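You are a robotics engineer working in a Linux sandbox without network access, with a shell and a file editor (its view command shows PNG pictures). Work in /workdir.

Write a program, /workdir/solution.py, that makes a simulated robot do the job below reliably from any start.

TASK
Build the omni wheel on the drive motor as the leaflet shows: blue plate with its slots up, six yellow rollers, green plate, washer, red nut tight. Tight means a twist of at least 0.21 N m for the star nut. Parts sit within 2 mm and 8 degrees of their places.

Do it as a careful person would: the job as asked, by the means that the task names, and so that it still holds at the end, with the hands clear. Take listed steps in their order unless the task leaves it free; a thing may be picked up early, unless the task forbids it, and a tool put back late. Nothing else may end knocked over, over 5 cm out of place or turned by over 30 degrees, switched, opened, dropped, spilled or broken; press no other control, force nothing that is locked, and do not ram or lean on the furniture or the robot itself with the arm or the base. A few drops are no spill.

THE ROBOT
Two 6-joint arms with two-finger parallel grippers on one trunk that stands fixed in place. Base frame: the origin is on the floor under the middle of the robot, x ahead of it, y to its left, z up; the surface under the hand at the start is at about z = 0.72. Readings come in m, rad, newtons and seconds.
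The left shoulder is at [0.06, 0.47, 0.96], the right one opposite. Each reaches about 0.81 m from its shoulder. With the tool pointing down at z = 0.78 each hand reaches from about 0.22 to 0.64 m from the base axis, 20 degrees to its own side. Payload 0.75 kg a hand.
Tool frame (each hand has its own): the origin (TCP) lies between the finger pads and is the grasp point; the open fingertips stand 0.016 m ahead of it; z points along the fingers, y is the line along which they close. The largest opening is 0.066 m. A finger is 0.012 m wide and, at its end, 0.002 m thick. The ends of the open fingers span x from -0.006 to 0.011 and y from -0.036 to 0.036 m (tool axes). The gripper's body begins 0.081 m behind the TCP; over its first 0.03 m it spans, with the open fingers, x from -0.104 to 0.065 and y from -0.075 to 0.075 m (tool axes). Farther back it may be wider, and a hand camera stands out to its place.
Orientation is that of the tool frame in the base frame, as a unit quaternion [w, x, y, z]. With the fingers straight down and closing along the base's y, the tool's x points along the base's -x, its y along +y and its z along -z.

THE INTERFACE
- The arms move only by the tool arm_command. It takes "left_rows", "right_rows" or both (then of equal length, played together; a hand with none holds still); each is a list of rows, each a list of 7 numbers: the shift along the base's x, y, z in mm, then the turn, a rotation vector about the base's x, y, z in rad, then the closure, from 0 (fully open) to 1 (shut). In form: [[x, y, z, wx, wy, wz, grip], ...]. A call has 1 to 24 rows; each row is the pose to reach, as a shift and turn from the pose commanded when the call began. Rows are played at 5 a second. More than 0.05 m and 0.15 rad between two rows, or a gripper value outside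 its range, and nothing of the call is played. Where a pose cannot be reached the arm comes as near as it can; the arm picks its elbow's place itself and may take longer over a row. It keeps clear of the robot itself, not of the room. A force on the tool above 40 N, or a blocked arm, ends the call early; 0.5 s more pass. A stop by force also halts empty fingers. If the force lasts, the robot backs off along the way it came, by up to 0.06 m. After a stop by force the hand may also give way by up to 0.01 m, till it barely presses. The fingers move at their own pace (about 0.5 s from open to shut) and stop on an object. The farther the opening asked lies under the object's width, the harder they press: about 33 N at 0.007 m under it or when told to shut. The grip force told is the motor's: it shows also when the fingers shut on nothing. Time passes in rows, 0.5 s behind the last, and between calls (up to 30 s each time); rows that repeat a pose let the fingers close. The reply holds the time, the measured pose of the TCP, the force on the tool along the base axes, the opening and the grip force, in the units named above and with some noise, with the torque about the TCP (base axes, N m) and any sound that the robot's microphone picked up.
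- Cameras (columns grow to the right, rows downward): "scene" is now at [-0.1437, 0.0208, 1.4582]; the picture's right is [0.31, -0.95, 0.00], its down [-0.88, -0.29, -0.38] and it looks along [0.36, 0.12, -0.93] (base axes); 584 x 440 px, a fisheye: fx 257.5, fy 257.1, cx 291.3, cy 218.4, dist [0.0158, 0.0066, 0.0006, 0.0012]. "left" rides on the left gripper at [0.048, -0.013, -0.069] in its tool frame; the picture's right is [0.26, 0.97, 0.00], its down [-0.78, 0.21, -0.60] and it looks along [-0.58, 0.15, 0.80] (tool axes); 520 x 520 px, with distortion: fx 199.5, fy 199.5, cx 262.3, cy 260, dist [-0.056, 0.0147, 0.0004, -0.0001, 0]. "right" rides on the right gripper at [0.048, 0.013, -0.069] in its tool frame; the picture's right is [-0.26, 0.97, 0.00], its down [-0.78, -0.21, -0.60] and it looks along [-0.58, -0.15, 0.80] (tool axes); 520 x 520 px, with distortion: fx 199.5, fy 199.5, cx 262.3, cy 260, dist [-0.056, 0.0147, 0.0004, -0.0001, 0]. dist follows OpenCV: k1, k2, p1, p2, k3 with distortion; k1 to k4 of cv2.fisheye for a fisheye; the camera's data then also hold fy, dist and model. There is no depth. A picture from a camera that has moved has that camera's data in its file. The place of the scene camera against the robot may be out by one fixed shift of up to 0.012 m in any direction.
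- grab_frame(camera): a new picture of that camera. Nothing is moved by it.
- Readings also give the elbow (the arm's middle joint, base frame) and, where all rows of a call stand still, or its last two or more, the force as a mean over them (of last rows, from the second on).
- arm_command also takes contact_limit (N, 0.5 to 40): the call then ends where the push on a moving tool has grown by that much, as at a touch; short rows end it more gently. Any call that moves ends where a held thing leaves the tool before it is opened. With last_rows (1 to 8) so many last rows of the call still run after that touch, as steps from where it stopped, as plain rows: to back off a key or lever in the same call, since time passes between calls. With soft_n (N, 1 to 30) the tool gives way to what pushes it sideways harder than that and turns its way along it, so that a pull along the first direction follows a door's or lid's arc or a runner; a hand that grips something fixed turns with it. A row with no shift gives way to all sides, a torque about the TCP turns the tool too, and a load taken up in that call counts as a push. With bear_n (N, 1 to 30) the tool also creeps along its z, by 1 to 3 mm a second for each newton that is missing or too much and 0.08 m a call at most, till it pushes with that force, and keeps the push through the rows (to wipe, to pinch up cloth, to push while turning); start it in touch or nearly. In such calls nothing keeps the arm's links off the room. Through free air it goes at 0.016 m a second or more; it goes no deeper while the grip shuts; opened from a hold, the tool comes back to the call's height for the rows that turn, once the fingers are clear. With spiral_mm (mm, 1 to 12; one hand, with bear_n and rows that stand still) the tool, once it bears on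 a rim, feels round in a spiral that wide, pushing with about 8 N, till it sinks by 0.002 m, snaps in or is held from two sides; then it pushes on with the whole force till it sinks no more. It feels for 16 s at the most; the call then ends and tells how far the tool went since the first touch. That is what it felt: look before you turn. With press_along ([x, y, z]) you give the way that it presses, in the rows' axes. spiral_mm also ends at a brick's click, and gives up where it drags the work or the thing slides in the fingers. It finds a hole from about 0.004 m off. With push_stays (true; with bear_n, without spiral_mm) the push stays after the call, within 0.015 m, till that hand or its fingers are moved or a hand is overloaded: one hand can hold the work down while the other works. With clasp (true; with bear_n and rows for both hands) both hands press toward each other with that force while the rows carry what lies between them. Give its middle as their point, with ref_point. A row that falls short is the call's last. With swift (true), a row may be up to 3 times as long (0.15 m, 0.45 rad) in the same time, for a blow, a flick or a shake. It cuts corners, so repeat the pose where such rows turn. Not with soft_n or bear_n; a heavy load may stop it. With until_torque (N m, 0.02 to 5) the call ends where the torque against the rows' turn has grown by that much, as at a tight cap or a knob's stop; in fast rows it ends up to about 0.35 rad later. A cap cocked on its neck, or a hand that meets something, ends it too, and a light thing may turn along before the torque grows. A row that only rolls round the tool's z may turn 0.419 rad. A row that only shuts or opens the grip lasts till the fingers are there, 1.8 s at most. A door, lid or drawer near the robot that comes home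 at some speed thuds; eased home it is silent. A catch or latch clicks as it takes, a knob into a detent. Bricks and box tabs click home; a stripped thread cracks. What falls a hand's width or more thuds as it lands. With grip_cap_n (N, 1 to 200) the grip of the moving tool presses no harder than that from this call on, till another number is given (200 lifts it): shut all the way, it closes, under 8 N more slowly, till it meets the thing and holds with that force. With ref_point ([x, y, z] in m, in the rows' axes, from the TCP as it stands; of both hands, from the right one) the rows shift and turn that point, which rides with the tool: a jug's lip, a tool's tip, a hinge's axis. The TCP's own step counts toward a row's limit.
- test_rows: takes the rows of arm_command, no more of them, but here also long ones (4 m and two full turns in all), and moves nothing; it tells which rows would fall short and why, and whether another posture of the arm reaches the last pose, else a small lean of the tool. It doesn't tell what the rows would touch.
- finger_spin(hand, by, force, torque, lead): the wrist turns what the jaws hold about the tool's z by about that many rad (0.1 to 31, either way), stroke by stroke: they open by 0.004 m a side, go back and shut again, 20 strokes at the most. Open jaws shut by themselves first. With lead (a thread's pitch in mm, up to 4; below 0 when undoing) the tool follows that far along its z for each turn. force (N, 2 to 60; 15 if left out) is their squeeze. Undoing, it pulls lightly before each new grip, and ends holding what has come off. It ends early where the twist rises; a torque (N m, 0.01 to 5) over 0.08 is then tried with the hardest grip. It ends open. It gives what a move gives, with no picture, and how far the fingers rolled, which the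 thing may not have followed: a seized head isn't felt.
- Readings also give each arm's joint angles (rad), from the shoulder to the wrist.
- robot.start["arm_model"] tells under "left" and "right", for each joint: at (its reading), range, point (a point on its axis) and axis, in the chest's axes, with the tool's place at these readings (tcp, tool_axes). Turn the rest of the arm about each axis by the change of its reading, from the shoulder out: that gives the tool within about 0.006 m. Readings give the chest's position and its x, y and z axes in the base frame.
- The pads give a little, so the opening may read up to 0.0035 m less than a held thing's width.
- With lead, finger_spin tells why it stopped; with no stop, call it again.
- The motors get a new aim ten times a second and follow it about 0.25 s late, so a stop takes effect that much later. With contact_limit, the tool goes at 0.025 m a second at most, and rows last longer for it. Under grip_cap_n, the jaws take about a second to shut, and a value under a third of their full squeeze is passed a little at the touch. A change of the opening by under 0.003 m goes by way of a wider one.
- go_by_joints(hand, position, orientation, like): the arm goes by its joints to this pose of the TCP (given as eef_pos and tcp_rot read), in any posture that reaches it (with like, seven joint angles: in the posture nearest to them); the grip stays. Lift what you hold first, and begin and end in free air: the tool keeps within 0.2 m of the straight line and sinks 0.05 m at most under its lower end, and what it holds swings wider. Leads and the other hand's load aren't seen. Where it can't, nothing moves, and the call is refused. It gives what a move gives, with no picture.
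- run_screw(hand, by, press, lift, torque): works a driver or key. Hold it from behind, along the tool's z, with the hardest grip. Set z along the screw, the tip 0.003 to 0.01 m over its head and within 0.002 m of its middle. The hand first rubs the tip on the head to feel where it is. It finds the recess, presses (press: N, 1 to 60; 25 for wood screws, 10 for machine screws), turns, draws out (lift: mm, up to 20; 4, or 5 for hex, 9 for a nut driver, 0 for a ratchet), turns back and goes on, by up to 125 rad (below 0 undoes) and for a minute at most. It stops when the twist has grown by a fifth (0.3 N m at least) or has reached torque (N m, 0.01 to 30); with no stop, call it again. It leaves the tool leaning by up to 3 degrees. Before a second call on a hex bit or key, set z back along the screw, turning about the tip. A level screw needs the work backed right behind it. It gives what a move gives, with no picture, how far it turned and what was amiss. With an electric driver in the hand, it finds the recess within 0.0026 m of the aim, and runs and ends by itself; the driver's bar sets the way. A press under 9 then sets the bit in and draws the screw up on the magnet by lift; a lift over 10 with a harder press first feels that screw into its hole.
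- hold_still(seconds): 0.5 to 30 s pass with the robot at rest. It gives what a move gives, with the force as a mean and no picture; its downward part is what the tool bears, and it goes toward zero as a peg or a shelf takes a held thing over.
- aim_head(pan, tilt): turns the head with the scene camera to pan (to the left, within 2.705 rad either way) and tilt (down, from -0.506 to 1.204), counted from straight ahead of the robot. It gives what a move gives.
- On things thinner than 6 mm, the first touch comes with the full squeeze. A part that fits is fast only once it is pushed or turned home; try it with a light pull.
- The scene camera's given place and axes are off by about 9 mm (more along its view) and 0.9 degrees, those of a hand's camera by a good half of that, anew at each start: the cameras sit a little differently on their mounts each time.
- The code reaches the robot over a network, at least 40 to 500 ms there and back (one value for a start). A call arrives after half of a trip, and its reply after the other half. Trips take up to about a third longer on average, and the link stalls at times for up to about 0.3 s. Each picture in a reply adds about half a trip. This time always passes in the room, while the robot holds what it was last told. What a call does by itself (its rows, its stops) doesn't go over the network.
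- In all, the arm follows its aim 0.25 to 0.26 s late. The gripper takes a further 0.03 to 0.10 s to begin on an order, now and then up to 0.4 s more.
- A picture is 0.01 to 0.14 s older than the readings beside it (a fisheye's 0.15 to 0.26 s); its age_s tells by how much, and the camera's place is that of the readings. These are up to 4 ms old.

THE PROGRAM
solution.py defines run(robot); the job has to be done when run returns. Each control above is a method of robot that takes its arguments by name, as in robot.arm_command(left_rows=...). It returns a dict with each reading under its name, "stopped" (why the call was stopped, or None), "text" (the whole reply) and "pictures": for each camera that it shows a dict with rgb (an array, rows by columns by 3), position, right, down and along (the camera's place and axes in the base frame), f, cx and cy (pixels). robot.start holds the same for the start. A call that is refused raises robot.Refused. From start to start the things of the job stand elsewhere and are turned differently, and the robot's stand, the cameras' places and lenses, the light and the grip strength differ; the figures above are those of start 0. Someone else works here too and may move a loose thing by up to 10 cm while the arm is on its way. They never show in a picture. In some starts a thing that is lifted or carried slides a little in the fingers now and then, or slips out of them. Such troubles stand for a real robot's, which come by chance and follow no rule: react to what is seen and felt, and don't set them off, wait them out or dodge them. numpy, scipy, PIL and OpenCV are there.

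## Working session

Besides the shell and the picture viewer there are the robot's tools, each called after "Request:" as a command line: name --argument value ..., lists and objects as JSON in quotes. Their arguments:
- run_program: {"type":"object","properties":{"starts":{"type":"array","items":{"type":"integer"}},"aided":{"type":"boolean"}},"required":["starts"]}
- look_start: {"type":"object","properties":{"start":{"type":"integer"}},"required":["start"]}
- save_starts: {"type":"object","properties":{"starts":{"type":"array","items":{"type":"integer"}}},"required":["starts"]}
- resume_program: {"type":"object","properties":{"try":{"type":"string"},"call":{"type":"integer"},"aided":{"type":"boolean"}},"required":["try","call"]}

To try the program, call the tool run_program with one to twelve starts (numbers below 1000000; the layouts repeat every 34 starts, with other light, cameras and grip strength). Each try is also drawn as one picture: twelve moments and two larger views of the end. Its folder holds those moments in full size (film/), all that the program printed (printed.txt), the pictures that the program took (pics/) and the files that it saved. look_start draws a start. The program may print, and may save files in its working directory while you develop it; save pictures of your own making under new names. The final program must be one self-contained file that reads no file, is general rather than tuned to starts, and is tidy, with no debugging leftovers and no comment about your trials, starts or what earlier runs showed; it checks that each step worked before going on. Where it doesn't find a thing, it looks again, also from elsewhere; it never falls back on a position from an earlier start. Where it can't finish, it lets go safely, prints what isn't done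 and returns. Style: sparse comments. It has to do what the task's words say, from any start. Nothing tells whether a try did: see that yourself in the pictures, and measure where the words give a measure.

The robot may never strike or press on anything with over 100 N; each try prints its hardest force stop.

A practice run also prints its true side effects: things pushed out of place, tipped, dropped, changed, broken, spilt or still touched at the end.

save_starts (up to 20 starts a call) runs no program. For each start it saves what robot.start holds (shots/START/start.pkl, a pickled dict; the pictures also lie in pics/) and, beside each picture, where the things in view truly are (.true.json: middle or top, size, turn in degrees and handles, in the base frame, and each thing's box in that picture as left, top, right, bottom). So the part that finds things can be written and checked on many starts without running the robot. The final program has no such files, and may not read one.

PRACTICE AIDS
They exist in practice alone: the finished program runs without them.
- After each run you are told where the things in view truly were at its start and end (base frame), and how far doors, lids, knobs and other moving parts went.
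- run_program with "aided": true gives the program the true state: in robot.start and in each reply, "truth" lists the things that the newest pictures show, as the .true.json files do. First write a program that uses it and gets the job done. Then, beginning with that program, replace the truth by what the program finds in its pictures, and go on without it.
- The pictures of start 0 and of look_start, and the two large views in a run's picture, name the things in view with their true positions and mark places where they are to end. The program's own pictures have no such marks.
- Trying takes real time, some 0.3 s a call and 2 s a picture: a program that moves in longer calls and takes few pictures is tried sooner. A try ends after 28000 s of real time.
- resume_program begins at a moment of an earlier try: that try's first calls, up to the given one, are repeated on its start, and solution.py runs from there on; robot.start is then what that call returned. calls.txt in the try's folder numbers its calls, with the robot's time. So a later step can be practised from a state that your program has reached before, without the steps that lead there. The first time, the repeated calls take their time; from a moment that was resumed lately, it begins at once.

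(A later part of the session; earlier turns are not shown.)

```bash
cd /workdir && sed -n 561,1110p solution.py
```

```text
        self.doubt = np.diag(np.r_[np.full(6, 0.003), 0.3 * self.PLAY] ** 2)
        self.closure = 0.0
        self.read(robot.start)
        self.sent = self.q.copy()
        self.mount = inv(self.chain.fk(self.q)) @ View(robot.start["pictures"][name]).T
        self.true = copy.deepcopy(self.chain)
        self.held = self.grip = None
        self.adrift = False
        self.knocks = 0

    def read(self, reply):
        q = np.array(reply[self.name + "_joint angles"])[[0, 1, 3, 4, 5, 6]] * self.chain.signs
        turn = Rotation.from_quat(np.roll(reply[self.name + "_tcp_rot"], -1))
        told = pose(reply[self.name + "_eef_pos"], turn.as_matrix())
        trust = np.array([12, 12, 12, 1.5, 1.5, 1.5])
        J = trust[:, None] * self.chain.jacobian(q)
        self.q = q + np.linalg.solve(J.T @ J + np.eye(6), J.T @ (trust * gap(self.chain.fk(q), told)))
        self.opening = reply[self.name + "_opening"]
        self.squeeze = reply[self.name + "_grip_force"]
        self.reply = reply

    def tool(self):
        return self.true.fk(self.q)

    def middle(self, q):
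        return self.play[:6] - self.chain.sag(q)

    def send(self, aims, **options):
        """Plays joint aims as rows."""
        poses = [self.chain.fk(self.sent)]
        for T in map(self.chain.fk, aims):
            d = gap(poses[-1], T)
            n = 1 + int(max(np.linalg.norm(d[:3]) / 0.048, np.linalg.norm(d[3:]) / 0.145))
            poses += [nudged(poses[-1], d * (i + 1) / n) for i in range(n)]
        for i in range(0, len(poses) - 1, 24):
            rows = np.array([gap(poses[i], T) for T in poses[i + 1:i + 25]])
            self.play_rows(rows, **options)
        self.sent = np.array(aims[-1])

    def play_rows(self, rows, **options):
        rows = np.round(rows * [1e3, 1e3, 1e3, 1, 1, 1], 7)
        rows = np.c_[rows, np.full(len(rows), self.closure)]
        self.read(self.robot.arm_command(**{self.name + "_rows": rows.tolist()}, **options))
        if rows[:, 3:6].any():
            # The tool's commanded turn is met only to a few thousandths of a radian, anew each time.
            spread = 0.003 * np.linalg.pinv(self.chain.jacobian(self.q), 0.01)[:, 3:]
            self.doubt[:6, :6] += spread @ spread.T
        short = "out of reach" in self.reply["text"]
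        if self.reply["stopped"] or short:
            self.sent, self.adrift = self.q + short * self.middle(self.q), True
            if "force" in (self.reply["stopped"] or ""):
                self.knocks += 1
                if self.knocks % 3 == 0:
                    raise Hopeless("a hand keeps running into something")
            raise Interrupted(self.reply["stopped"] or "out of reach")

    def pin(self, q):
        """Goes to nearby angles by the robot's own joint move, which pins down the commanded pose."""
        aim = q + self.middle(q)
        T = self.chain.fk(aim)
        x, y, z, w = Rotation.from_matrix(T[:3, :3]).as_quat().tolist()
        with suppress(self.robot.Refused):
            self.read(self.robot.go_by_joints(hand=self.name, position=T[:3, 3].tolist(), orientation=[w, x, y, z],
                                              like=list(self.reply[self.name + "_joint angles"])))
            self.sent = aim
        self.adrift = False
        self.doubt[:6, :6] += np.eye(6) * 0.002 ** 2

    def confirm(self, q, within):
        """Makes sure that the arm has come to about these angles."""
        if np.linalg.norm(gap(self.chain.fk(q), self.chain.fk(self.q)) * [1, 1, 1, 0.2, 0.2, 0.2]) > within:
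            self.adrift = True
            raise Interrupted("the arm is held up")

    def learn(self, before, way):
        """Takes in where the joints came to rest, having last been led this way."""
        travel = np.abs(self.q - before)
        drift = 0.0002 + 0.004 * min(travel.max(), 0.5)
        self.doubt += drift ** 2 * np.diag(np.r_[0.3, 1, 1, 0.3, 0.3, 0.3, np.full(6, 0.05)])
        for j in range(6):
            slack = self.sent[j] - self.q[j] - self.middle(self.q)[j]
            if abs(slack) > self.play[6 + j]:
                side = np.sign(slack)
            elif way[j] and ((self.q[j] - before[j]) * way[j] > 0.0015 or travel[j] > 0.03):
                side = way[j]
            else:
                continue
            h = np.eye(12)[j] + side * np.eye(12)[6 + j]
            gain = self.doubt @ h / (h @ self.doubt @ h + 0.0009 ** 2)
            self.play += gain * (slack - side * self.play[6 + j])
            self.play[:6] = np.clip(self.play[:6], -0.012, 0.012)
            self.play[6:] = np.clip(self.play[6:], 0.3 * self.PLAY, 2 * self.PLAY)
            self.doubt -= np.outer(gain, h @ self.doubt)

    def lead(self, path):
        """The aims that take the joints through these angles, and the way that each is led last."""
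        last, way, aims = self.q, np.zeros(6), []
        for q in path:
            way = np.where(np.abs(q - last) > 2e-4, np.sign(q - last), way)
            if not aims:
                aims.append(last + self.middle(last) + self.play[6:] * way)
            aims.append(q + self.middle(q) + self.play[6:] * way)
            last = q
        return aims, way

    def follow(self, path, free=True, settle=0, **options):
        """Takes the joints through these angles; free says that nothing is touched on the way."""
        if self.adrift:
            self.pin(self.q)
        before, (aims, way) = self.q, self.lead(path)
        self.send(aims + aims[-1:] * settle, **options)
        if free:
            self.confirm(path[-1], 14 * MM)
            self.learn(before, way)

    def angles(self, T):
        q = self.true.ik(T)
        if self.chain.ease(q) < -0.1:
            raise Interrupted("out of reach")
        return q

    def glide(self, *poses, pace=0.008, turn=0.06, free=True, **options):
        """Goes along straight lines through these true poses of the tool."""
        path = []
        for A, B in zip((self.tool(),) + poses, poses):
            d = gap(A, B)
            n = 1 + int(max(np.linalg.norm(d[:3]) / pace, np.linalg.norm(d[3:]) / turn))
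            path += [self.angles(nudged(A, d * (i + 1) / n)) for i in range(n)]
        self.follow(path, free, **options)

    def slide(self, goal, point, lax=0.06, free=True):
        """Takes a point of the tool to the goal without commanding a turn, which is the most exact way.

        The higher lax is, the greater a miss is put up with rather than turning a joint back."""
        if self.adrift:
            self.pin(self.q)
        step, start = goal - apply(self.tool(), point), self.chain.fk(self.sent)
        aim = self.chain.ik(shifted(start, step))
        if aim is None:
            raise Interrupted("out of reach")
        q = self.q + aim - self.sent
        end = self.true.fk(q)
        J = lever(end[:3, 3], apply(end, point)) @ self.true.jacobian(q)
        miss = np.r_[apply(end, point) - goal, 0, 0, 0]
        per_shift = np.linalg.inv(self.chain.jacobian(aim))[:, :3]
        slack, load = aim - self.q - self.middle(q), self.sent - self.q - self.middle(self.q)
        low, high = np.minimum(-self.play[6:], load), np.maximum(self.play[6:], load)
        grid, extra = np.mgrid[-1:1:21j, -1:1:21j, -1:1:21j].reshape(3, -1).T * [2.5, 8, 5] @ rz(q[0]).T * MM, 0
        for scale in (1, 0.2, 0.04):
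            extras = extra + scale * grid
            pull = slack + extras @ per_shift.T
            moved = pull - np.clip(pull, low, high)
            off = (miss + (self.q + moved - q) @ J.T) * [1, 1, 0.5, 0.02, 0.02, 0.02]
            best = np.argmin((off ** 2).sum(1) + ((lax * extras) ** 2).sum(1))
            extra = extras[best]
        aim, before = self.chain.ik(shifted(start, step + extra)), self.q
        if aim is None:
            raise Interrupted("out of reach")
        n = 1 + int(np.linalg.norm(step) / 0.004)
        self.play_rows(np.outer(np.minimum(np.arange(1, n + 2) / n, 1), np.r_[step + extra, 0, 0, 0]))
        self.sent = aim
        if free:
            self.confirm(before + moved[best], 7.5 * MM)
            self.learn(before, np.sign(moved[best]))

    def slant(self, T):
        """The drift per height of a descent to T that leaves the most room for correcting it.

        Neither the shoulder nor the elbow should have to turn back on the way."""
        q = self.angles(T)
        rates = np.linalg.inv(self.true.jacobian(q))[1:3, :3]
        outward = flat(q[0])
        bounds = (rates @ UP) / (rates @ outward)
        drift = (max([-0.3, *bounds[bounds < 0]]) + min([0.3, *bounds[bounds >= 0]])) / 2
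        return -outward * np.clip(drift, -0.12, 0.12)

    def land(self, aim, point, gate, look, within):
        """Comes down till a point of the tool is where it would be at the pose aim().

        From gate mm above it, look() may still change the aim."""
        def above(up):
            return shifted(aim(), MM * (up * UP + min(up, 10) * self.slant(aim())))

        def miss(up):
            return gap(self.tool() @ pose(point), above(up) @ pose(point))

        for attempt in range(5):
            self.glide(above(gate + 14), above(gate + 6), pace=0.0045)
            self.slide(apply(above(gate), point), point, 0.15)
            look()
            if np.linalg.norm(miss(gate)[:2]) > 3 * MM or np.linalg.norm(miss(gate)[3:]) > 0.035:
                continue
            self.slide(apply(above(0.4 * gate), point), point, 0.12)
            for lax in (0.07, 0.04, 0.04):
                self.slide(apply(aim(), point), point, lax)
                if np.linalg.norm(miss(0)[:3] * [1, 1, 0.4]) < within * (1 + attempt / 3):
                    return
        raise Interrupted("the arm doesn't come to its aim")

    def wiggle(self):
        """Rubs the tool round in a widening circle and to and fro about the vertical, by the wrist alone."""
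        a = np.arange(1, 23) * np.pi / 4
        radius = np.interp(a, [0, 12, 16, 18], [1.5, 4.5, 4.5, 1]) * MM
        moves = np.c_[radius * np.cos(a), radius * np.sin(a), 10 * radius * np.sin(0.7 * a)]
        turns = moves @ np.linalg.pinv(self.chain.jacobian(self.q)[[0, 1, 5], 3:], 0.02).T
        self.send([self.sent + np.r_[0, 0, 0, turn] for turn in turns] + [self.sent])

    def rest(self):
        self.read(self.robot.hold_still(seconds=0.5))

    def relax(self):
        """Stops pushing on whatever the tool touches."""
        self.follow([self.q], False)

    def divide(self, a, b, step):
        """Joint angles from a to b, a row apart."""
        poses = [self.chain.fk(q) for q in np.linspace(a, b, 9)]
        rate = max(max(np.linalg.norm(d[:3]) / step, np.linalg.norm(d[3:]) / min(4 * step, 0.12))
                   for d in map(gap, poses, poses[1:]))
        return list(np.linspace(a, b, 2 + int(8 * rate))[1:])

    def jaws(self, width, **options):
        closure = float(np.clip(1 - width / self.WIDE, 0, 1))
        if closure != self.closure:
            self.closure = closure
            self.play_rows(np.zeros((2, 6)), **options)


# ---------------------------------------------------------------- the parts (sizes in mm)

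# The middle of the fingers' end edges in the tool's frame, and half their length.
TIP, TIP_HALF = np.array([3.6, 0, 16.16]) * MM, 4.85 * MM
LEANS = np.array([-15, 0, 8, 16, 23, 29, 35, 40, 45]) * DEG


def finger_section(h):
    """Corners of a finger h mm above its end; y counts outward from where it grips."""
    return [[x, y, 16.16 - h] for x in (-1.24 - 0.363 * h, 8.43 + 0.198 * h) for y in (0.1 * h, 1.62 + 0.451 * h)]


def finger_pieces():
    base = [[x, y, z] for x, z in ((-20, -72), (20, -72), (-26, -55), (27.5, -55), (27.5, -48), (19.5, -38), (-21, -38))
            for y in (0.1 * (16 - z), 28)]
    return [np.array(finger_section(0) + finger_section(66)) * MM, np.array(base) * MM]


def fingers(opening):
    one = [piece + [0, opening / 2, 0] for piece in finger_pieces()]
    return Shape(one + [piece * [1, -1, 1] for piece in one], 1.2 * MM, lambda x, y, z: z > np.where(x > 0, -8, -33))


class Grip:
    """A way to hold a part; T is the tool's pose in the part's frame.

    The fingers reach down from the height top to low, and their ends lie by ahead beyond the part's middle.
    A grip that isn't final only serves to bring the part nearer. The strain counts against choosing it."""

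    def __init__(self, yaw, lean, ahead, top, low, width, opening, final=True, strain=0.0):
        R = facing(yaw, lean)
        tip = rz(yaw) @ [ahead * MM, 0, low * MM + TIP_HALF * abs(np.sin(lean))]
        self.T = pose(tip - R @ TIP, R)
        self.depth, self.width, self.opening, self.final = (top - low) * MM, width * MM, opening * MM, final
        self.strain = strain if final else 5 * abs(wrap(yaw, np.pi / 2))


class Kind:
    """A kind of part. Its origin lies `rest` above what it stands on; it looks the same every `period`."""

    def __init__(self, name, colour, pieces, rest, radius, height, period, grips=(), spacing=0.8, keep=None):
        self.name, self.colour, self.period, self.grips = name, colour, period, grips
        self.shape = Shape(pieces, spacing * MM, keep, colour is None)
        self.rest, self.radius, self.height = rest * MM, radius * MM, height * MM
        self.twins = [pose(R=rz(a)) for a in np.arange(0, 6.28, period or 15 * DEG)]
        self.turns = np.outer(np.arange(-6, 6) * period / 12 if period else [0], UP)
        tilts = [rot(flat(a) * tilt * DEG) for tilt, n in ((14, 6), (30, 9), (48, 12)) for a in np.arange(n) * 6.28 / n]
        self.tumbles = np.array([rotvec(R @ rot(turn)) for R in [np.eye(3)] + tilts for turn in self.turns[::2]])


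def motor_pieces():
    shaft = np.vstack([prism(hexagon(5.95), 80.15, 104), prism(hexagon(5), 104.9, 104.9)])
    bolts = [prism(ring(3.87, 12) + at, 6.45, 10.9) for at in square(41.4)]
    return [prism(square(50), 0, 6.3), prism(square(1) * [25.7, 25.2], 6.45, 28.5),
            lathe([(17.1, 28.5), (17.1, 42)]), lathe([(18.4, 42), (18.4, 67.9)]), lathe([(13.9, 75.1), (13.9, 80)]),
            shaft, lathe([(3.8, 104.9), (3.8, 123.8), (2.8, 124.8)], 16)] + bolts


def nut_pieces():
    a = np.linspace(-0.5, 0.5, 11) * SIXTH
    side, top = (np.vstack([(r + 1.5 * np.cos(6 * a))[:, None] * np.c_[np.cos(a), np.sin(a)], [0, 0]])
                 for r in (14.8, 13.8))
    return sixfold([np.vstack([prism(side, 14.8, 24), prism(top, 25, 25)])]) + [lathe([(9.8, 0), (9.8, 15.8)], 24)]


def washer_pieces():
    inner, outer = ring(4.6, 24), ring(12.6, 24)
    return [prism([inner[k - 1], inner[k], outer[k - 1], outer[k]], 0, 5) for k in range(24)]


MOTOR = Kind("motor", None, motor_pieces(), 0, 70, 125, None, spacing=1.2)
SHAFT = Shape(motor_pieces()[4:7], keep=lambda x, y, z: z > 81, creases=True)
BLUE = Kind("blue plate", "blue", sixfold([hex_sector(6.6, 22.56, -8.85, 0), post(22.56, 11.9, 42.5, -8.85, 0)]),
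            8.85, 42.5, 9, SIXTH, [Grip(90 * DEG, a, 5.5 * np.tan(a), 0, -7.3, 45.1, 56) for a in LEANS])
GREEN = Kind("green plate", "green", [prism(hexagon(22.65, SIXTH / 2), 0, 3.4), lathe([(14.4, 0), (14.4, 16)], 24)]
             + sixfold([post(22.65, 11.8, 42.5, 0, 3.4)]), 0, 42.5, 16, SIXTH,
             [Grip(yaw * DEG, a, 4 * np.tan(a), 16, 6, 29, 40) for a in LEANS for yaw in (0, 20, 40)])
BY_ENDS = Grip(90 * DEG, 0, 0, 10.5, 3.0, 22.4, 28)
ROLLER = Kind("roller", "yellow", [lathe([(10.5 - 2.3 * s * s, 11.18 * s) for s in np.linspace(-1, 1, 9)])
                                   @ ry(np.pi / 2).T], 10.5, 15.5, 21, np.pi,
              [BY_ENDS]
              + [Grip(yaw * DEG, a, 4 * np.tan(a), 10.5, -3.5, width, width + 9, False)
                 for yaw, width in ((0, 21), (-15, 22), (15, 22), (-30, 23.5), (30, 23.5)) for a in LEANS[1::2]]
              + [Grip(yaw * DEG, 0, 0, 10.5, 3.0, 23.5, 32, False) for yaw in (68, 79, 101, 112)])
# The grip for a roller in a tight corner, whose pose is searched for each time.
PINCH = Grip(0, 0, 0, 10.5, -2, 23.5, 33, False)
ROLLER.twins = [T @ pose(R=rx(a)) for T in ROLLER.twins for a in np.arange(0, 6.28, 7.5 * DEG)]
# The more nearly edge-on the camera sees the washer, the worse it can be aimed at the shaft.
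WASHER = Kind("washer", None, washer_pieces(), 0, 12.5, 5, None,
              [Grip(0, a, 5 * a, 5, 0.7, 25, 35, a < 25 * DEG, 12 * max(a + 0.2, 0) ** 2)
               for a in [*LEANS, -8 * DEG, -22 * DEG, -28 * DEG]], keep=lambda x, y, z: z > 4.9)
NUT = Kind("nut", "red", nut_pieces(), 0, 16.3, 25, SIXTH,
           [Grip(0, a, 5 * np.tan(a), 25, 15, 27.5, 41) for a in LEANS]
           + [Grip(yaw * DEG, a, 4 * np.tan(a), 25, 17, 31, 41, False) for yaw in (-20, 20) for a in LEANS[-3:]])

# Heights on the motor's shaft: the blue plate's top, the washer's underside, the nut's before it is turned.
BLUE_TOP, HUB_TOP, NUT_START, PITCH = 89.8 * MM, 106.3 * MM, 119 * MM, 1.25 * MM
POCKET, AXLE_DEPTH = 34 * MM, 2.5 * MM
# The height of the washer's place on its holder.
PEDESTAL = 18.5 * MM


# ---------------------------------------------------------------- keeping clear

def lattice(xs, ys, zs, pad):
    return np.array([[x, y, z, pad] for x in xs for y in ys for z in zs]) * MM


def finger_points():
    rows = [lattice([25], [8, 26], [-51], 4)]
    for h in (0, 2, 4, 7, 10, 14, 18, 23, 29, 36, 44, 54, 66, 78):
        (x0, y0, _), *_, (x1, y1, _) = finger_section(min(h, 60))
        rows.append(lattice(np.linspace(x0, x1, 5), np.linspace(y0, y1, 2 + h // 20), [16.16 - h], 0.05 * h))
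    return np.vstack(rows)


# Rows of x, y, z and a radius, in the tool's frame.
FINGER = finger_points()
GRIPPER = np.vstack([lattice([-13, 13], np.linspace(-67, 67, 11), [-86, -103], 12),
                     lattice([-35, -55], [-13, 13], [-108, -125], 14),
                     lattice([-73, -93], [-13, 13], [-91, -115], 14),
                     lattice([35, 54], [-13, 13], [-74, -85], 14),
                     lattice([0], [0], [-135, -155, -178, -200], 42)])

LEAFLET_FACE = pose((-0.096, 0, 0), ry(0.505))
# The leaflet's stand counts from the table under its middle; wall, window sill and table count from the motor.
STAND = Shape([apply(LEAFLET_FACE, box((-3, -214, -20), (200, 214, 306)))], 1.0)
STAND_ROOM = Shape([apply(LEAFLET_FACE, box((-3, -230, -20), (200, 230, 320)))], 1.0)
WALL = Shape([box((193, -1500, -500), (600, 1500, 1500)), box((135, -275, 270), (300, 1500, 325))], 1.0)
# The robot's own deck and the feet of its arms, with the room that it keeps around them.
DECK = Shape([box((-500, -700, 0), (198, 700, 824))]
             + [lathe([(120, 800), (120, 910)], 12) + [0.06, y, 0] for y in (-0.47, 0.47)], 1.0)
TABLE_X, TABLE_Y = (-0.205, 0.195), (-0.38, 0.54)
SLAB = Shape([box((-2000, -2000, -300), (2000, 2000, 0))], 1.0)
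CRUISE = 30 * MM


class Hand:
    """The hand as bunches of small balls in the tool's frame, with a part of some kind held at pose T."""

    def __init__(self, opening, margin=0.0, kind=None, T=None):
        one = FINGER + [0, opening / 2, 0, 0]
        sets = [GRIPPER, one, one * [1, -1, 1, 1]]
        if kind:
            load = apply(T, kind.shape.points[::len(kind.shape.points) // 70])
            sets.append(np.c_[load, np.zeros(len(load))])
        bunches = [self.bunched(balls + [0, 0, 0, margin]) for balls in sets]
        self.balls = np.concatenate(bunches)
        self.body = np.arange(len(self.balls)) < len(bunches[0])
        self.middles = self.balls[..., :3].mean(1)
        self.radii = (np.linalg.norm(self.balls[..., :3] - self.middles[:, None], axis=-1) + self.balls[..., 3]).max(1)

    def bunched(self, balls):
        if len(balls) <= 24:
            return np.resize(balls, (1, 24, 4))
        balls = balls[np.argsort(balls[:, np.ptp(balls[:, :3], axis=0).argmax()])]
        return np.concatenate([self.bunched(half) for half in np.array_split(balls, 2)])

    def clearance(self, chain, qs, obstacles):
        """How far body and forearm, and how far fingers and load stay from each obstacle at some joint angles.

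        The obstacles are pairs of shape and pose; 30 mm is as good as more."""
        frames = [chain.frames(q) for q in qs]
        tools = np.array([T for T, _, _ in frames])
        turns, places = tools[:, :3, :3].swapaxes(1, 2), tools[:, None, :3, 3]
        fore = np.linspace(*np.array([joints[2:4] for _, _, joints in frames]).swapaxes(0, 1), 8, axis=1)
        middles = np.concatenate([self.middles @ turns + places, fore], 1)
        radii, count = np.r_[self.radii, np.full(8, 0.04)], len(self.radii)
        rooms = np.full((len(obstacles), *middles.shape[:2]), 0.03)
        for room, (shape, T) in zip(rooms, obstacles):
            i, j = np.nonzero(((middles - T[:3, 3]) ** 2).sum(-1) < (shape.size + 0.03 + radii) ** 2)
            if len(i):
                back = inv(T)
                far = shape.depth(apply(back, middles[i, j])) - radii[j]
                near = (far < 0.03) & (j < count)
                if near.any():
                    balls = self.balls[j[near]]
                    X = apply(back, balls[..., :3] @ turns[i[near]] + places[i[near]])
                    far[near] = (shape.depth(X.reshape(-1, 3)).reshape(-1, 24) - balls[..., 3]).min(1)
                room[i, j] = np.minimum(far, 0.03)
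        body = np.r_[self.body, np.ones(8, bool)]
        return rooms[..., body].min(-1).T, rooms[..., ~body].min(-1).T, middles

    def lowest(self, T):
        """The height of the body's lowest point, and that of the fingers'."""
        z = apply(T, self.balls[..., :3])[..., 2]
        return (z - self.balls[..., 3])[self.body].min(), z[~self.body].min()


class Router:
    """Finds joint angles to pass on a clear way from q0 to q1."""

    ROOM = 0.018
    WEIGHTS = np.array([60, 60, 40, 20, 20, 10])

    def __init__(self, chain, q0, q1, hand, obstacles):
        self.chain, self.hand = chain, hand
        self.obstacles = obstacles + [(SLAB, pose(UP * (TABLE + CRUISE)))]
        wide, fine, self.ends = hand.clearance(chain, [q0, q1], self.obstacles)
        self.slack = np.minimum(np.minimum(wide, fine), self.ROOM) - 2 * MM
        self.widening = 0.08
        # The ways found out of either end.
        self.trees = [[q0]], [[q1]]

    def find(self):
        """A way and the pace for it. Wide ways are tried first; narrow ones are taken slowly."""
        for pace in (0.04, 0.02, 0.01, 0.01, 0.01, 0.01):
            self.trees = [tree[:1] for tree in self.trees]
            way = self.plain()
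            if way:
                return way, pace
            self.slack = np.minimum(self.slack, np.maximum(self.slack - 3 * MM, 2 * MM))
        return self.winding(2 * MM) or self.winding(-1 * MM), 0.01

    def length(self, a, b):
        return np.abs(b - a) @ self.WEIGHTS

    def clear(self, a, b):
        qs = np.linspace(a, b, 2 + int(self.length(a, b)))
        for some in (qs[::-9], qs[1::3], qs[::3], qs[2::3]):
            if len(some):
                wide, fine, middles = self.hand.clearance(self.chain, some, self.obstacles)
                # Close to either end an obstacle may come as near as it is there.
                away = np.linalg.norm(middles[:, None] - self.ends, axis=-1).max(-1, keepdims=True)
                if (np.minimum(wide, fine) < np.minimum((self.slack + self.widening * away).min(1), self.ROOM)).any():
                    return False
        return True

    def plain(self):
        """Tries going straight, then rising and drawing back at either end."""
        rises, costs, tried = (0.0, 0.025, 0.07, 0.14), ([0.0], [0.0]), set()
        for back in (None, 0.0, 0.05, 0.11, 0.2):
            for tree, cost in zip(self.trees, costs) if back is not None else ():
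                T = self.chain.fk(tree[0][0])
                sides = [unit((self.chain.shoulder - T[:3, 3]) * [1, 1, 0]), flat(np.pi), flat(-1.9)] if back else [UP]
                for d in (back * side + up * UP for up in rises[not back:] for side in sides):
                    q = self.chain.ik(shifted(T, d))
                    if self.chain.ease(q) > 0:
                        way = next((way for way in tree[:1] + tree[:0:-1][:4] if self.clear(way[-1], q)), None)
                        if way:
                            tree.append(way + [q])
                            cost.append(np.linalg.norm(d) + 0.05 * len(way))
            for _, i, j in sorted((a + b, i, j) for i, a in enumerate(costs[0]) for j, b in enumerate(costs[1])):
                a, b = self.trees[0][i], self.trees[1][j]
                if (i, j) not in tried and self.clear(a[-1], b[-1]):
                    return a + b[::-1]
                tried.add((i, j))
        return None

    def winding(self, slack):
        """Grows the ways by random steps till two of them meet."""
        self.slack, self.widening, dice = np.minimum(self.slack, slack), 0.03, np.random.default_rng(0)
        for _ in range(2500):
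            tree, other = sorted(self.trees, key=lambda tree: len(tree) * dice.random())
            way, aim = tree[int(len(tree) * dice.random() ** 0.5)], other[dice.integers(len(other))][-1]
            q = self.chain.ik(nudged(self.chain.fk(way[-1] + 0.25 * dice.random() * (aim - way[-1])),
                                     dice.normal(size=6) * np.repeat([0.012, 0.1], 3)))
            if self.chain.ease(q) > 0.02 and self.clear(way[-1], q):
                tree.append(way + [q])
                near = min(other, key=lambda way: self.length(way[-1], q))
                if self.clear(q, near[-1]):
                    return self.straightened(tree[-1] + near[::-1] if tree is self.trees[0] else near + tree[-1][::-1])
        return None

    def straightened(self, way):
        if len(way) < 3:
            return way
        reach = next((i for i in range(len(way) - 1, 1, -1) if self.clear(way[0], way[i])), 1)
        return way[:1] + self.straightened(way[reach:])


def easiest(arm, poses, hand, obstacles, rise=0.0, most_lean=47 * DEG, bold=False):
    """The strain and the index of the least awkward of some poses of the tool, each reached from above.

    If bold, a joint may come close to its limit and a finger may brush something, at a high strain."""
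    least, brush = (0.02, 4.5 * MM) if bold else (0.04, -0.3 * MM)
    ranked = []
    for i, T in enumerate(poses):
        lean = np.arccos(np.clip(-T[2, 2], -1, 1))
        ease = arm.chain.ease(arm.true.ik(T)) if lean < most_lean else 0
        if ease > least:
            ranked.append((2 * lean ** 2, ease, i))
    best = (np.inf, None)
    for strain, ease, i in sorted(ranked, key=lambda r: r[0] + 0.35 / r[1]):
        if strain + 0.35 / ease + 0.4 >= best[0]:
            break
        body, tips = hand.lowest(poses[i])
        if tips < TABLE - 2.5 * MM:
            continue
        qs = [arm.true.ik(shifted(poses[i], s * rise * UP)) for s in ((0, 0.15, 0.45, 1) if rise else (0,))]
        ease = min(map(arm.chain.ease, qs))
        if ease < least:
            continue
        wide, fine, _ = hand.clearance(arm.true, qs, obstacles)
        # Boards and things not yet seen are lower than this.
        wide, fine = min(wide.min(), 3 * (body - TABLE - 0.017)), fine.min()
        if wide > 1 * MM and fine > -brush:
            strain += 0.012 / (wide + 0.002) + 0.002 / (max(fine, 0) + 0.001) + 6 * max(0.3 - fine / MM, 0)
            best = min(best, (strain + 0.35 / ease, i))
    return best


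def pinch(arm, roller, obstacles, rise, start=None):
    """Searches all tilts of the hand for the most room to pinch a roller at pose roller, near start if that is given.

    Gives the room, the tool's pose and a start for the next search."""
    hand, dice = Hand(PINCH.opening), np.random.default_rng(0)

    def tool(x):
        R = rz(x[0]) @ ry(-x[1]) @ rz(x[2]) @ DOWN
        return pose(roller[:3, 3] - R @ (TIP + [5 * MM * np.sin(x[3]), 0, -2 * MM]), R)

    def room(x):
        T = tool(x)
        qs = [arm.true.ik(shifted(T, s * rise * UP)) for s in (0, 0.4, 1)]
        body, tips = hand.lowest(T)
        least = min(0.2 * (min(map(arm.chain.ease, qs)) - 0.025), tips - TABLE + 3 * MM, body - TABLE - 0.017,
                    0.05 * (0.65 - abs(T[:3, 1] @ roller[:3, 0])))
        if least < -0.02:
            return least - 1
        wide, fine, _ = hand.clearance(arm.true, qs, obstacles)
        return min(least, wide.min(), fine.min() + 2 * MM)
```

```bash
cd /workdir && sed -n 1111,1580p solution.py
```

```text
    def climb(x, step):
        best = room(x)
        for k in range(250):
            y = x + dice.normal(size=4) * [1, 0.5, 1, 5] * step * 0.988 ** k
            best, x = max((best, x), (room(y), y), key=lambda b: b[0])
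        return best, tool(x), x

    if start is not None:
        return climb(start, 0.04)
    toward = heading(roller[:3, 3] - arm.true.shoulder)
    starts = sorted(dice.uniform([toward - 1.3, 0, -3.2, -1], [toward + 1.3, 1, 3.2, 1], (1200, 4)), key=room)
    return max((climb(x, 0.15) for x in starts[-4:]), key=lambda b: b[0])


# ---------------------------------------------------------------- where things truly are

class Thing:
    """A part at pose T: in the base frame, or in the tool's frame of the arm that holds it."""

    def __init__(self, kind, T):
        self.kind, self.T, self.holder = kind, T, None

    def place(self):
        return self.holder.tool() @ self.T if self.holder else self.T


def tilt_motor(view, fit, others, prior):
    """Tries a fit of the motor at other tilts, for its base may match while its shaft doesn't."""
    def worth(fit):
        d = gap(prior[0], fit.T)
        shaft = fit_shape(view, SHAFT, fit.T, None, others, (fit.T, 1e14 * np.eye(6)), (2,))
        return fit.share + 0.25 * shaft.share - 0.003 * d @ prior[1] @ d

    tilts = np.vstack([ring(tilt * DEG, n) for tilt, n in ((1.3, 6), (2.6, 10), (4, 12), (5.5, 14))])
    for _ in range(3):
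        starts = [slide_outline(view, MOTOR.shape, fit.T @ pose(R=rot([*tilt, 0])), None, others, 4) for tilt in tilts]
        starts = sorted(starts, key=lambda start: -start[0])[:8]
        best = max((fit_shape(view, MOTOR.shape, T, None, others, prior, (4, 3, 2, 2)) for _, T in starts), key=worth)
        if worth(best) < worth(fit) + 0.01:
            break
        fit = best
    return fit


class Gauge:
    """A Kalman filter over the poses of things and the errors of the arms.

    An arm's errors are its joints' offsets, its camera's mount and its stand."""

    ERRORS = np.array([12, 8, 8, 45, 30, 45] + [5, 5, 5, 7, 7, 7] + [4, 4, 2, 5, 5, 1]) * 1e-3
    WANDER = np.array([1, 1.5, 1.5, 2, 2, 2]) * 1e-3

    def __init__(self, arms):
        self.arms, self.things = list(arms), []
        self.P = np.diag(np.tile(self.ERRORS, len(self.arms)) ** 2)
        self.lens = {arm.name: arm.mount for arm in self.arms}
        self.seen_at = {arm.name: arm.q for arm in self.arms}

    def slot(self, thing):
        first = 18 * len(self.arms) + 6 * self.things.index(thing)
        return slice(first, first + 6)

    def forget(self, thing):
        if thing in self.things:
            keep = np.delete(np.arange(len(self.P)), self.slot(thing))
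            self.P = self.P[np.ix_(keep, keep)]
            self.things.remove(thing)

    def expect(self, thing, spread, along=np.zeros(3)):
        """Starts a thing afresh, with these standard deviations in mm and mrad, and one more along a line."""
        self.forget(thing)
        self.things.append(thing)
        self.P = np.pad(self.P, (0, 6))
        self.P[-6:-3, -6:-3] = np.outer(along, along)
        self.loosen(thing, spread)

    def loosen(self, thing, spread):
        self.P[self.slot(thing), self.slot(thing)] += np.diag((np.array(spread) * 1e-3) ** 2)

    def distrust(self, arm):
        first = 18 * self.arms.index(arm)
        self.P[first:first + 18, first:first + 18] += np.diag((0.4 * self.ERRORS) ** 2)

    def tie(self, thing, other, spread):
        """Starts a thing afresh that sits on another."""
        self.expect(thing, spread)
        J = np.eye(len(self.P))
        J[self.slot(thing), self.slot(other)] = lever(other.T[:3, 3], thing.T[:3, 3])
        self.P = J @ self.P @ J.T

    def camera(self, arm):
        return arm.tool() @ self.lens[arm.name]

    def take(self, arm, picture):
        view = View(picture)
        first = 18 * self.arms.index(arm)
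        travel = np.abs(arm.q - self.seen_at[arm.name]).max()
        self.P[first:first + 6, first:first + 6] += np.diag(self.WANDER ** 2 * min(travel, 1.0) + 1e-4 ** 2)
        self.seen_at[arm.name] = arm.q
        view.arm, view.T = arm, self.camera(arm)
        view.fingers = fingers(arm.opening)
        return view

    def predict(self, arm, thing):
        """A thing's pose in the camera's frame, and its Jacobian; no thing means the fingers."""
        tool, axes, points = arm.true.frames(arm.q)
        camera = tool @ self.lens[arm.name]
        place = thing.place() if thing else tool
        at, first = place[:3, 3], 18 * self.arms.index(arm)
        from_tool = np.kron(np.eye(2), tool[:3, :3])
        J = np.zeros((6, len(self.P)))
        J[:, first + 6:first + 12] = -lever(camera[:3, 3], at) @ from_tool
        if thing and thing.holder:
            J[:, self.slot(thing)] = from_tool
        elif thing:
            J[:, self.slot(thing)] = np.eye(6)
            J[:, first:first + 6] = -np.c_[np.cross(axes, at - points), axes].T
            J[:, first + 12:first + 18] = -lever(points[0], at)
        return inv(camera) @ place, np.kron(np.eye(2), camera[:3, :3].T) @ J

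    def update(self, J, info, pull):
        gain = self.P @ J.T @ np.linalg.inv(np.eye(len(J)) + info @ J @ self.P @ J.T)
        step = gain @ pull
        self.P -= gain @ info @ J @ self.P
        self.P = (self.P + self.P.T) / 2
        for arm, d in zip(self.arms, step[:18 * len(self.arms)].reshape(-1, 18)):
            arm.true.offset = arm.true.offset + d[:6]
            self.lens[arm.name] = nudged(self.lens[arm.name], d[6:12])
            arm.true.shoulder = arm.true.shoulder + d[12:15]
            arm.true.stand = rot(d[15:]) @ arm.true.stand
        for thing in self.things:
            thing.T = nudged(thing.T, step[self.slot(thing)])

    def level(self, thing):
        """Takes a thing that is nearly level to be level, and to lie on the table or pedestal if it seems about to."""
        rows = np.eye(len(self.P))[self.slot(thing)]
        axes = thing.T[:3, :1 if thing.kind is ROLLER else 2].T
        if np.abs(axes[:, 2]).max() < 0.17:
            self.update(np.cross(axes, UP) @ rows[3:], np.eye(len(axes)) / 0.015 ** 2, -axes[:, 2] / 0.015 ** 2)
        height = thing.T[2, 3] - thing.kind.rest - TABLE
        if thing.kind is WASHER and -4.5 * MM < height - PEDESTAL < 20 * MM:
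            miss = PEDESTAL - 0.5 * MM - height
        elif thing.kind is WASHER and height < 5.5 * MM:
            miss = -height
        elif height < -3.5 * MM:
            miss = -1.5 * MM - height
        else:
            return
        self.update(rows[2:3], np.eye(1) / (1.5 * MM) ** 2, np.array([miss]) / (1.5 * MM) ** 2)

    def in_the_way(self, view, thing):
        """Shapes that may hide a thing, with their poses in the camera's frame."""
        back = inv(self.camera(view.arm))
        near = [t for t in self.things if t is not thing and (
            t.holder is view.arm or np.linalg.norm(t.place()[:2, 3] - thing.place()[:2, 3]) < 0.12)]
        return [(view.fingers, inv(self.lens[view.arm.name]))] + [(t.kind.shape, back @ t.place()) for t in near]

    def in_sight(self, view, thing, margin=40):
        """The share of a thing's outline that nothing known hides."""
        T, shape = self.predict(view.arm, thing)[0], thing.kind.shape
        p = T[:3, 3]
        if p[2] < 0.02 or np.linalg.norm(p) > 0.34 - margin * MM or not view.inside(view.project(p), margin):
            return 0.0
        return len(outline(view, shape, T, self.in_the_way(view, thing))[0]) / max(len(outline(view, shape, T)[0]), 1)

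    def shows(self, view, thing):
        """Whether the picture has a thing's colour where it should be; None if that place is hidden."""
        X = apply(self.predict(view.arm, thing)[0], 0.6 * thing.kind.shape.points[::5])
        uv, far = view.project(X), np.linalg.norm(X, axis=1)
        seen = view.inside(uv) & (X[:, 2] > 0.02)
        for shape, T in self.in_the_way(view, thing):
            seen &= shape.reach_from_camera(T, unit(X)) > far - 0.4 * thing.kind.radius
        if seen.mean() < 0.3:
            return None
        return bool((view.sample(view.colour(thing.kind.colour), uv[seen]) > 0.3).mean() > 0.45)

    def match(self, view, thing, turns=np.zeros((1, 3)), askew=False):
        """Fits a thing, or the fingers, around where it is expected, without taking the result in.

        turns are the rotations by which the thing may differ from that; askew is for the motor as seen
        by an arm whose errors aren't known yet."""
        T, J = self.predict(view.arm, thing)
        far = np.linalg.norm(T[:3, 3])
        shape, colour = (thing.kind.shape, thing.kind.colour) if thing else (view.fingers, None)
        others = self.in_the_way(view, thing) if thing else ()
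        # What no picture tells better: the edges' bias, above all along the line of sight.
        bias = max(0.004, 0.35 * far / view.f[0] / shape.size)
        floor = np.diag([(0.0006 * far) ** 2] * 3 + [(0.7 * bias) ** 2] * 3)
        floor[:3, :3] += bias ** 2 * np.outer(T[:3, 3], T[:3, 3])
        spread = J @ self.P @ J.T + floor
        across = np.eye(3) - np.outer(T[:3, 3], T[:3, 3]) / far ** 2
        blur = np.sqrt(np.linalg.eigvalsh(across @ spread[:3, :3] @ across)[-1]) * view.f[0] / far
        starts, spans = [(T, T)], (3, 2, 2)

        def possible(T):
            # The green hub has nearly the washer's outline, and seen from its edge any line has.
            return shape is not WASHER.shape or is_washer(view, T, 0.15)

        if thing is None and blur > 1:
            starts, spans = [(start, T) for start in shift_dark_shape(view, shape, T)], (4, 3, 3, 2, 2)
        elif blur > 1 or len(turns) > 1:
            turned = [nudged(T, np.r_[0, 0, 0, turn @ view.T[:3, :3]]) for turn in turns]
            skews = np.zeros((1, 3))
            if askew and blur > 3:
                skews = 1.2 * (np.indices((4, 4, 4)).reshape(3, -1).T - 1.5) @ np.linalg.cholesky(spread[3:, 3:]).T
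            radius = min(3 * blur + 1, 45)
            tries = [(*slide_outline(view, shape, nudged(t, np.r_[0, 0, 0, skew]), colour, others, radius), t)
                     for t in turned for skew in skews]
            starts = [t[1:] for t in sorted(tries, key=lambda t: -t[0] * possible(t[1]))[:3 + len(tries) // 14]]
            spans = (5, 4, 3, 2, 2)
        firm = np.linalg.inv(spread)
        fits = [(fit_shape(view, shape, start, colour, others, (at, firm), spans), at) for start, at in starts]
        fit, centre = max(fits, key=lambda f: f[0].share * min(f[0].count, 10) * possible(f[0].T))
        if askew:
            fit = tilt_motor(view, fit, others, (centre, firm))
        if shape is MOTOR.shape:
            # Its long edges shine, so that each is off as a whole.
            fit.info = fit.info / 4
        d = gap(centre, fit.T)
        soften = np.linalg.inv(np.eye(6) + fit.info @ floor)
        fit.J, fit.turn, fit.odd = J, np.linalg.solve(T, centre), d @ firm @ d
        fit.info, fit.pull = soften @ fit.info, soften @ (fit.info + firm) @ d
        if fit.count < 7 or fit.odd > 40 or not possible(fit.T):
            fit.share = 0.0
        return fit

    def accept(self, view, thing, fit):
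        if thing:
            thing.T = thing.T @ fit.turn
        self.update(fit.J, fit.info, fit.pull)
        view.T = self.camera(view.arm)

    def measure(self, view, thing, share=0.55, **options):
        """Looks for a thing where it is expected; says whether it was found there."""
        fit = self.match(view, thing, **options)
        if fit.share >= share:
            self.accept(view, thing, fit)
        return fit.share >= share

    def find_fingers(self, views, share):
        """Takes in where a camera sees its own fingers, from the picture that shows them best."""
        fit, view = max(((self.match(view, None), view) for view in views), key=lambda f: f[0].share)
        if fit.share >= share:
            self.accept(view, None, fit)
        return fit.share >= share

    def track(self, view, thing):
        """The same for a thing that may have shifted."""
        self.loosen(thing, [0.3, 0.3, 0.3, 10, 10, 10])
        fit, steady = self.match(view, thing), self.P.copy()
        if fit.share < 0.8:
            self.loosen(thing, [4, 4, 4, 120, 120, 120])
            pivots = np.outer(np.arange(-3, 4) * 0.2, view.arm.tool()[:3, 1])
            by_ends = thing.holder and view.arm.grip is BY_ENDS
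            if by_ends:
                pivots = np.zeros((1, 3))
            elif thing.holder and not view.arm.grip.final:
                pivots = np.vstack([pivots, np.outer([-0.5, -0.25, 0.25, 0.5], UP)])
            moved = self.match(view, thing, pivots if thing.holder else thing.kind.turns)
            if moved.share > max(fit.share + 0.17, 0.62):
                if by_ends and (moved.T - fit.T)[2, 3] > 4 * MM:
                    # Glare along an edge makes a roller seem farther off than the fingers could hold it.
                    self.P = steady
                else:
                    self.accept(view, thing, moved)
                return True
            self.P = steady
        if fit.share > 0.45:
            self.accept(view, thing, fit)
        return fit.share > 0.45


# ---------------------------------------------------------------- finding things

LEAFLET = Shape([box((0, -210, 0), (1, 210, 300))], 4 * MM, creases=True)
# Coloured drawings on the leaflet: mm to the right of its middle, and up from its lower edge.
DRAWINGS = {"blue": [(-49, 216), (-18, 254)],
            "yellow": [(87, 254), (-194, 26), (-111, 26), (177, 60), (117, 60)],
            "green": [(152, 218), (186, 251), (-153, 22), (48, 95)],
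            "red": [(-16, 123), (-51, 91), (48, 113), (147, 60)]}
BESIDE_LEAFLET = np.array([-0.087, -0.288, 0])


def find_leaflet(view):
    """The pose on the table under the leaflet's middle, and a score for it from 0 to 1."""
    spots = [(cv2.GaussianBlur(cv2.dilate(view.colour(name), np.ones((3, 3))), (0, 0), 1.5),
              apply(LEAFLET_FACE, np.array([(0, -u, v) for u, v in at]) * MM)) for name, at in DRAWINGS.items()]
    grid = np.meshgrid(np.arange(0.3, 0.85, 0.008), np.arange(-0.5, 0.9, 0.008), [TABLE])
    feet = np.stack(grid, -1).reshape(-1, 1, 3)
    best = (0.0, None)
    for yaw in np.arange(-12, 13, 3) * DEG:
        score = sum(np.sqrt(view.sample(image, view.pixels(feet + at @ rz(yaw).T))).mean(1) for image, at in spots) / 4
        best = max(best, (score.max(), pose(feet[score.argmax(), 0], rz(yaw))), key=lambda b: b[0])
    score, leaflet = best
    if leaflet is None:
        return None, 0.0
    T = inv(view.T) @ leaflet @ LEAFLET_FACE
    back = np.kron(np.eye(2), view.T[:3, :3].T)
    firm = back @ np.diag(np.array([0.03, 0.02, 0.02, 0.012, 0.012, 0.05]) ** -2) @ back.T
    leaflet = view.T @ fit_shape(view, LEAFLET, T, None, (), (T, firm), (5, 4, 3, 2, 2)).T @ inv(LEAFLET_FACE)
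    return pose(leaflet[:3, 3], rz(heading(leaflet[:3, 0]))), score


def place_leaflet(views, T):
    """Shifts and turns the leaflet on the table till its edges lie on those in the hands' pictures."""
    corners = np.array([(0, -210, 300), (0, -210, 0), (0, 210, 0), (0, 210, 300)]) * MM
    rim = np.vstack([np.linspace(a, b, 32)[1:-1] for a, b in zip(corners, corners[1:])])
    outward = np.repeat([[0, -1, 0], [0, 0, -1], [0, 1, 0]], 30, 0)
    for step, count in ((3 * MM, 9), (1 * MM, 3)):
        X = apply(LEAFLET_FACE, rim + outward * np.array([-1.8, -0.6, 0.6, 1.8])[:, None, None] * max(step, 2 * MM))
        shifts = np.mgrid[-count:count + 1, -count:count + 1, 0:1].reshape(3, -1).T * step
        tries = []
        for a in np.arange(-count, count + 1) * step / 0.24:
            turned, score = T @ pose(R=rz(a)), 0
            for view in views:
                P = apply(inv(view.T), apply(turned, X) + shifts[:, None, None])
                uv = view.project(P)
                c = np.log(view.sample(view.rgb, uv) + 20)
                seen = (view.inside(uv) & (P[..., 2] > 0.03) & (c.mean(-1) > np.log(60))).all(1)
                inner, outer = c[:, :2], c[:, 2:]
                rise = np.linalg.norm((inner - outer).mean(1), axis=-1) - np.linalg.norm(np.ptp(inner, axis=1), axis=-1)
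                score = score + (np.clip(rise, 0, 0.2) * seen).sum(1)
            tries.append((score.max(), shifted(turned, shifts[score.argmax()])))
        T = max(tries, key=lambda t: t[0])[1]
    return T


def find_motor(view, leaflet):
    """The motor's place in the head's picture."""
    near = apply(leaflet, BESIDE_LEAFLET)
    _, T = max((slide_outline(view, MOTOR.shape, inv(view.T) @ pose(near, rz(a * DEG)), None, (), 16)
                for a in range(-8, 9, 4)), key=lambda t: t[0])
    return view.on_level(view.pixels(apply(view.T @ T, 0.03 * UP)), TABLE + 0.03) - 0.03 * UP


def on_table(room, X, margin=0.0):
    x, y = np.moveaxis(apply(inv(room), X)[..., :2], -1, 0)
    return (x > TABLE_X[0] + margin) & (x < TABLE_X[1] - margin) & (y > TABLE_Y[0] + margin) & (y < TABLE_Y[1] - margin)


def bare_table(view, room):
    """Points on the table, and how far each lies from anything else that the picture shows."""
    step = 4 * MM
    x, y = np.meshgrid(np.arange(*TABLE_X, step), np.arange(*TABLE_Y, step))
    X = apply(room, np.dstack([x, y, 0 * x]))
    c = np.log(view.sample(view.rgb, view.pixels(X)) + 15)
    c -= np.median(c, (0, 1))
    light = c.mean(-1)
    bare = (np.ptp(c, axis=-1) < 0.17) & (np.abs(light) < 0.6) & (np.hypot(*np.gradient(light)) < 0.06)
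    return X.reshape(-1, 3), step * ndimage.distance_transform_edt(np.pad(bare, 1))[1:-1, 1:-1].ravel()


def in_view(view, X, covers, behind=0.004):
    """Which points are seen past all covers, these being shapes and their poses in the base frame."""
    X, ok = apply(inv(view.T), X), np.ones(len(X), bool)
    for shape, T in covers:
        ok[ok] = shape.reach_from_camera(inv(view.T) @ T, unit(X[ok])) > np.linalg.norm(X[ok], axis=1) + behind
    return ok


def sightings(view, kind, room, covers, strength=0.45):
    """Middles of the patches of a part's colour that lie on the table, the most like it first."""
    level = TABLE + kind.height / 2 + 0.004
    image = view.colour(kind.colour)
    v, u = np.nonzero(image > strength)
    rays = view.rays(np.c_[u, v])
    X = view.on_level(np.c_[u, v], level)
    ok = on_table(room, X, -0.03)
    ok[ok] = in_view(view, X[ok], covers)
    mask = np.zeros(image.shape, np.uint8)
    mask[v[ok], u[ok]] = 1
    labels = ndimage.label(cv2.dilate(mask, np.ones((3, 3))))[0][v[ok], u[ok]]
    X, found = X[ok], []
    # Each pixel's share of the area as seen from the front.
    area = ((X - view.T[:3, 3]) ** 2).sum(1) / view.f.prod() * (1 if view.fisheye else rays[ok, 2] ** 3)
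    whole = min(1.7 * kind.radius ** 2, 2600 * MM ** 2)
    for label in np.unique(labels):
        points, size = X[labels == label], area[labels == label].sum() / whole
        if size < 0.15:
            continue
        count = int(np.clip(round(size + 0.1), 1, 6)) if kind is ROLLER else 1
        along = np.linalg.svd(points - points.mean(0), full_matrices=False)[2][0]
        for part in np.array_split(points[np.argsort(points @ along)], count):
            found.append((abs(np.log(size / count)), part.mean(0)))
    return [p for _, p in sorted(found, key=lambda f: f[0])]


def plastic(view, uv):
    return sum(view.sample(view.colour(name), uv) for name in HUES)


def wheel_sightings(view, kind, room, covers):
    """The place on top of the wheel, if any, that has a patch of a part's colour."""
    x, y = np.mgrid[-44:45:2, -44:45:2].reshape(2, -1) * MM
    X = apply(room, np.c_[x, y, np.full(len(x), 0.1)])
    uv = view.pixels(X)
    like = view.sample(view.colour(kind.colour), uv) if kind.colour else 1 - plastic(view, uv)
    like = like * (np.hypot(x, y) < 0.043) * in_view(view, X, covers, 0.1)
    score = ndimage.gaussian_filter(like.reshape(45, 45), 4, mode="constant").ravel()
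    return [X[score.argmax()]] if score.max() > 0.3 else []


def is_washer(view, T, facing_by):
    """Whether a ring at pose T, in the camera's frame, shows its face that much and isn't one of the coloured parts."""
    uv = view.project(apply(T, prism(ring(8.6, 24), 5, 5)))
    return -unit(T[:3, 3]) @ T[:3, 2] > facing_by and plastic(view, uv).mean() < 0.25


def is_wooden(view, T):
    """Whether a ring like the washer at pose T has the colour of the wooden holder around it."""
    def warmth(radius, z):
        c = view.sample(view.balanced(), view.pixels(apply(T, prism(ring(radius, 24), z, z))))
        return (c[:, 0] - c[:, 2]) / (c.max(1) + 12)

    return np.median(warmth(8.6, 5)) > max(0.18, np.percentile(warmth(19, 0), 70) - 0.03)


def washer_sightings(view, room, covers):
    """Places on the table where the picture shows a ring of the washer's size, the clearest first."""
    step, found = 0.8 * MM, []
    g = np.arange(-0.16, 0.16, step)
    x, y = np.meshgrid(g[200 - 22:200 + 23], g[200 - 22:200 + 23])
    r = np.hypot(x, y)
    rings = [np.exp(-0.5 * ((r - radius) / (0.6 * MM)) ** 2) for radius in (WASHER.radius, 4.6 * MM)]
    rings = [(w / w.sum() * np.exp(-2j * np.arctan2(y, x))).astype(np.complex64) for w in rings]
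    for level in TABLE + np.array([5, 15, 24]) * MM:
        X = view.on_level(view.size * [0.5, 0.38], level) + np.dstack([*np.meshgrid(g, g), np.zeros((len(g),) * 2)])
        uv = view.pixels(X)
        image = cv2.GaussianBlur(np.log(view.sample(view.rgb, uv) + 30), (0, 0), 0.9)
        dy, dx = np.gradient(image, axis=(0, 1))
        # Edge directions doubled, so that dark on light counts as light on dark does.
        edges = ((dx + 1j * dy) ** 2).sum(-1)
        edges = (edges / (np.abs(edges) + 0.04 ** 2)).astype(np.complex64)
        outer, inner = (cv2.filter2D(edges.real, -1, w.real) - cv2.filter2D(edges.imag, -1, w.imag) for w in rings)
        coloured = cv2.filter2D(plastic(view, uv), -1, (r < 0.011) / (r < 0.011).sum())
        score = np.minimum(outer, inner) * view.inside(uv, 10) * on_table(room, X) * (coloured < 0.3)
        peaks = np.argwhere((score == ndimage.maximum_filter(score, 25)) & (score > 0.2))
        found += [(score[i, j] + outer[i, j], X[i, j] - WASHER.height / 2 * UP) for i, j in peaks
                  if in_view(view, X[i, j][None], covers, -0.02)[0]]
    return [p for _, p in sorted(found, key=lambda f: -f[0])[:4]]


# ---------------------------------------------------------------- the job

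HOVER = 38 * MM
RELAY = 25.0
# The twist that counts as tight, with some to spare for the noise of the readings.
FIRM = 0.33
WHEEL = Shape([lathe([(46, 77), (46, 98), (16, 107)], 12)], 1.0)
WHEEL_ROOM = Shape([lathe([(56, 66), (56, 112), (22, 145)], 12)], 1.0)
ORDER = (BLUE, ROLLER, GREEN, WASHER, NUT)


class Seat:
    """A place for a part: the pose T on a base thing, or in the base frame.

    Heights count in mm from there. The part touches nothing above the first of the stages, at the others
    the robot feels whether it still follows, and it may stop short by slack. The fingers stay above floor."""

    def __init__(self, kind, base, T, stages, slack=1.6, floor=-100, twins=None):
        self.kind, self.base, self.T, self.twins = kind, base, T, twins or kind.twins
        self.stages, self.slack, self.floor = np.array(stages) * MM, slack * MM, floor * MM
        self.hover = self.stages[0] + 29 * MM
        self.part, self.tries = None, 0

    def place(self):
        return self.base.T @ self.T if self.base else self.T

    def tool(self, grip, up=0.0):
```

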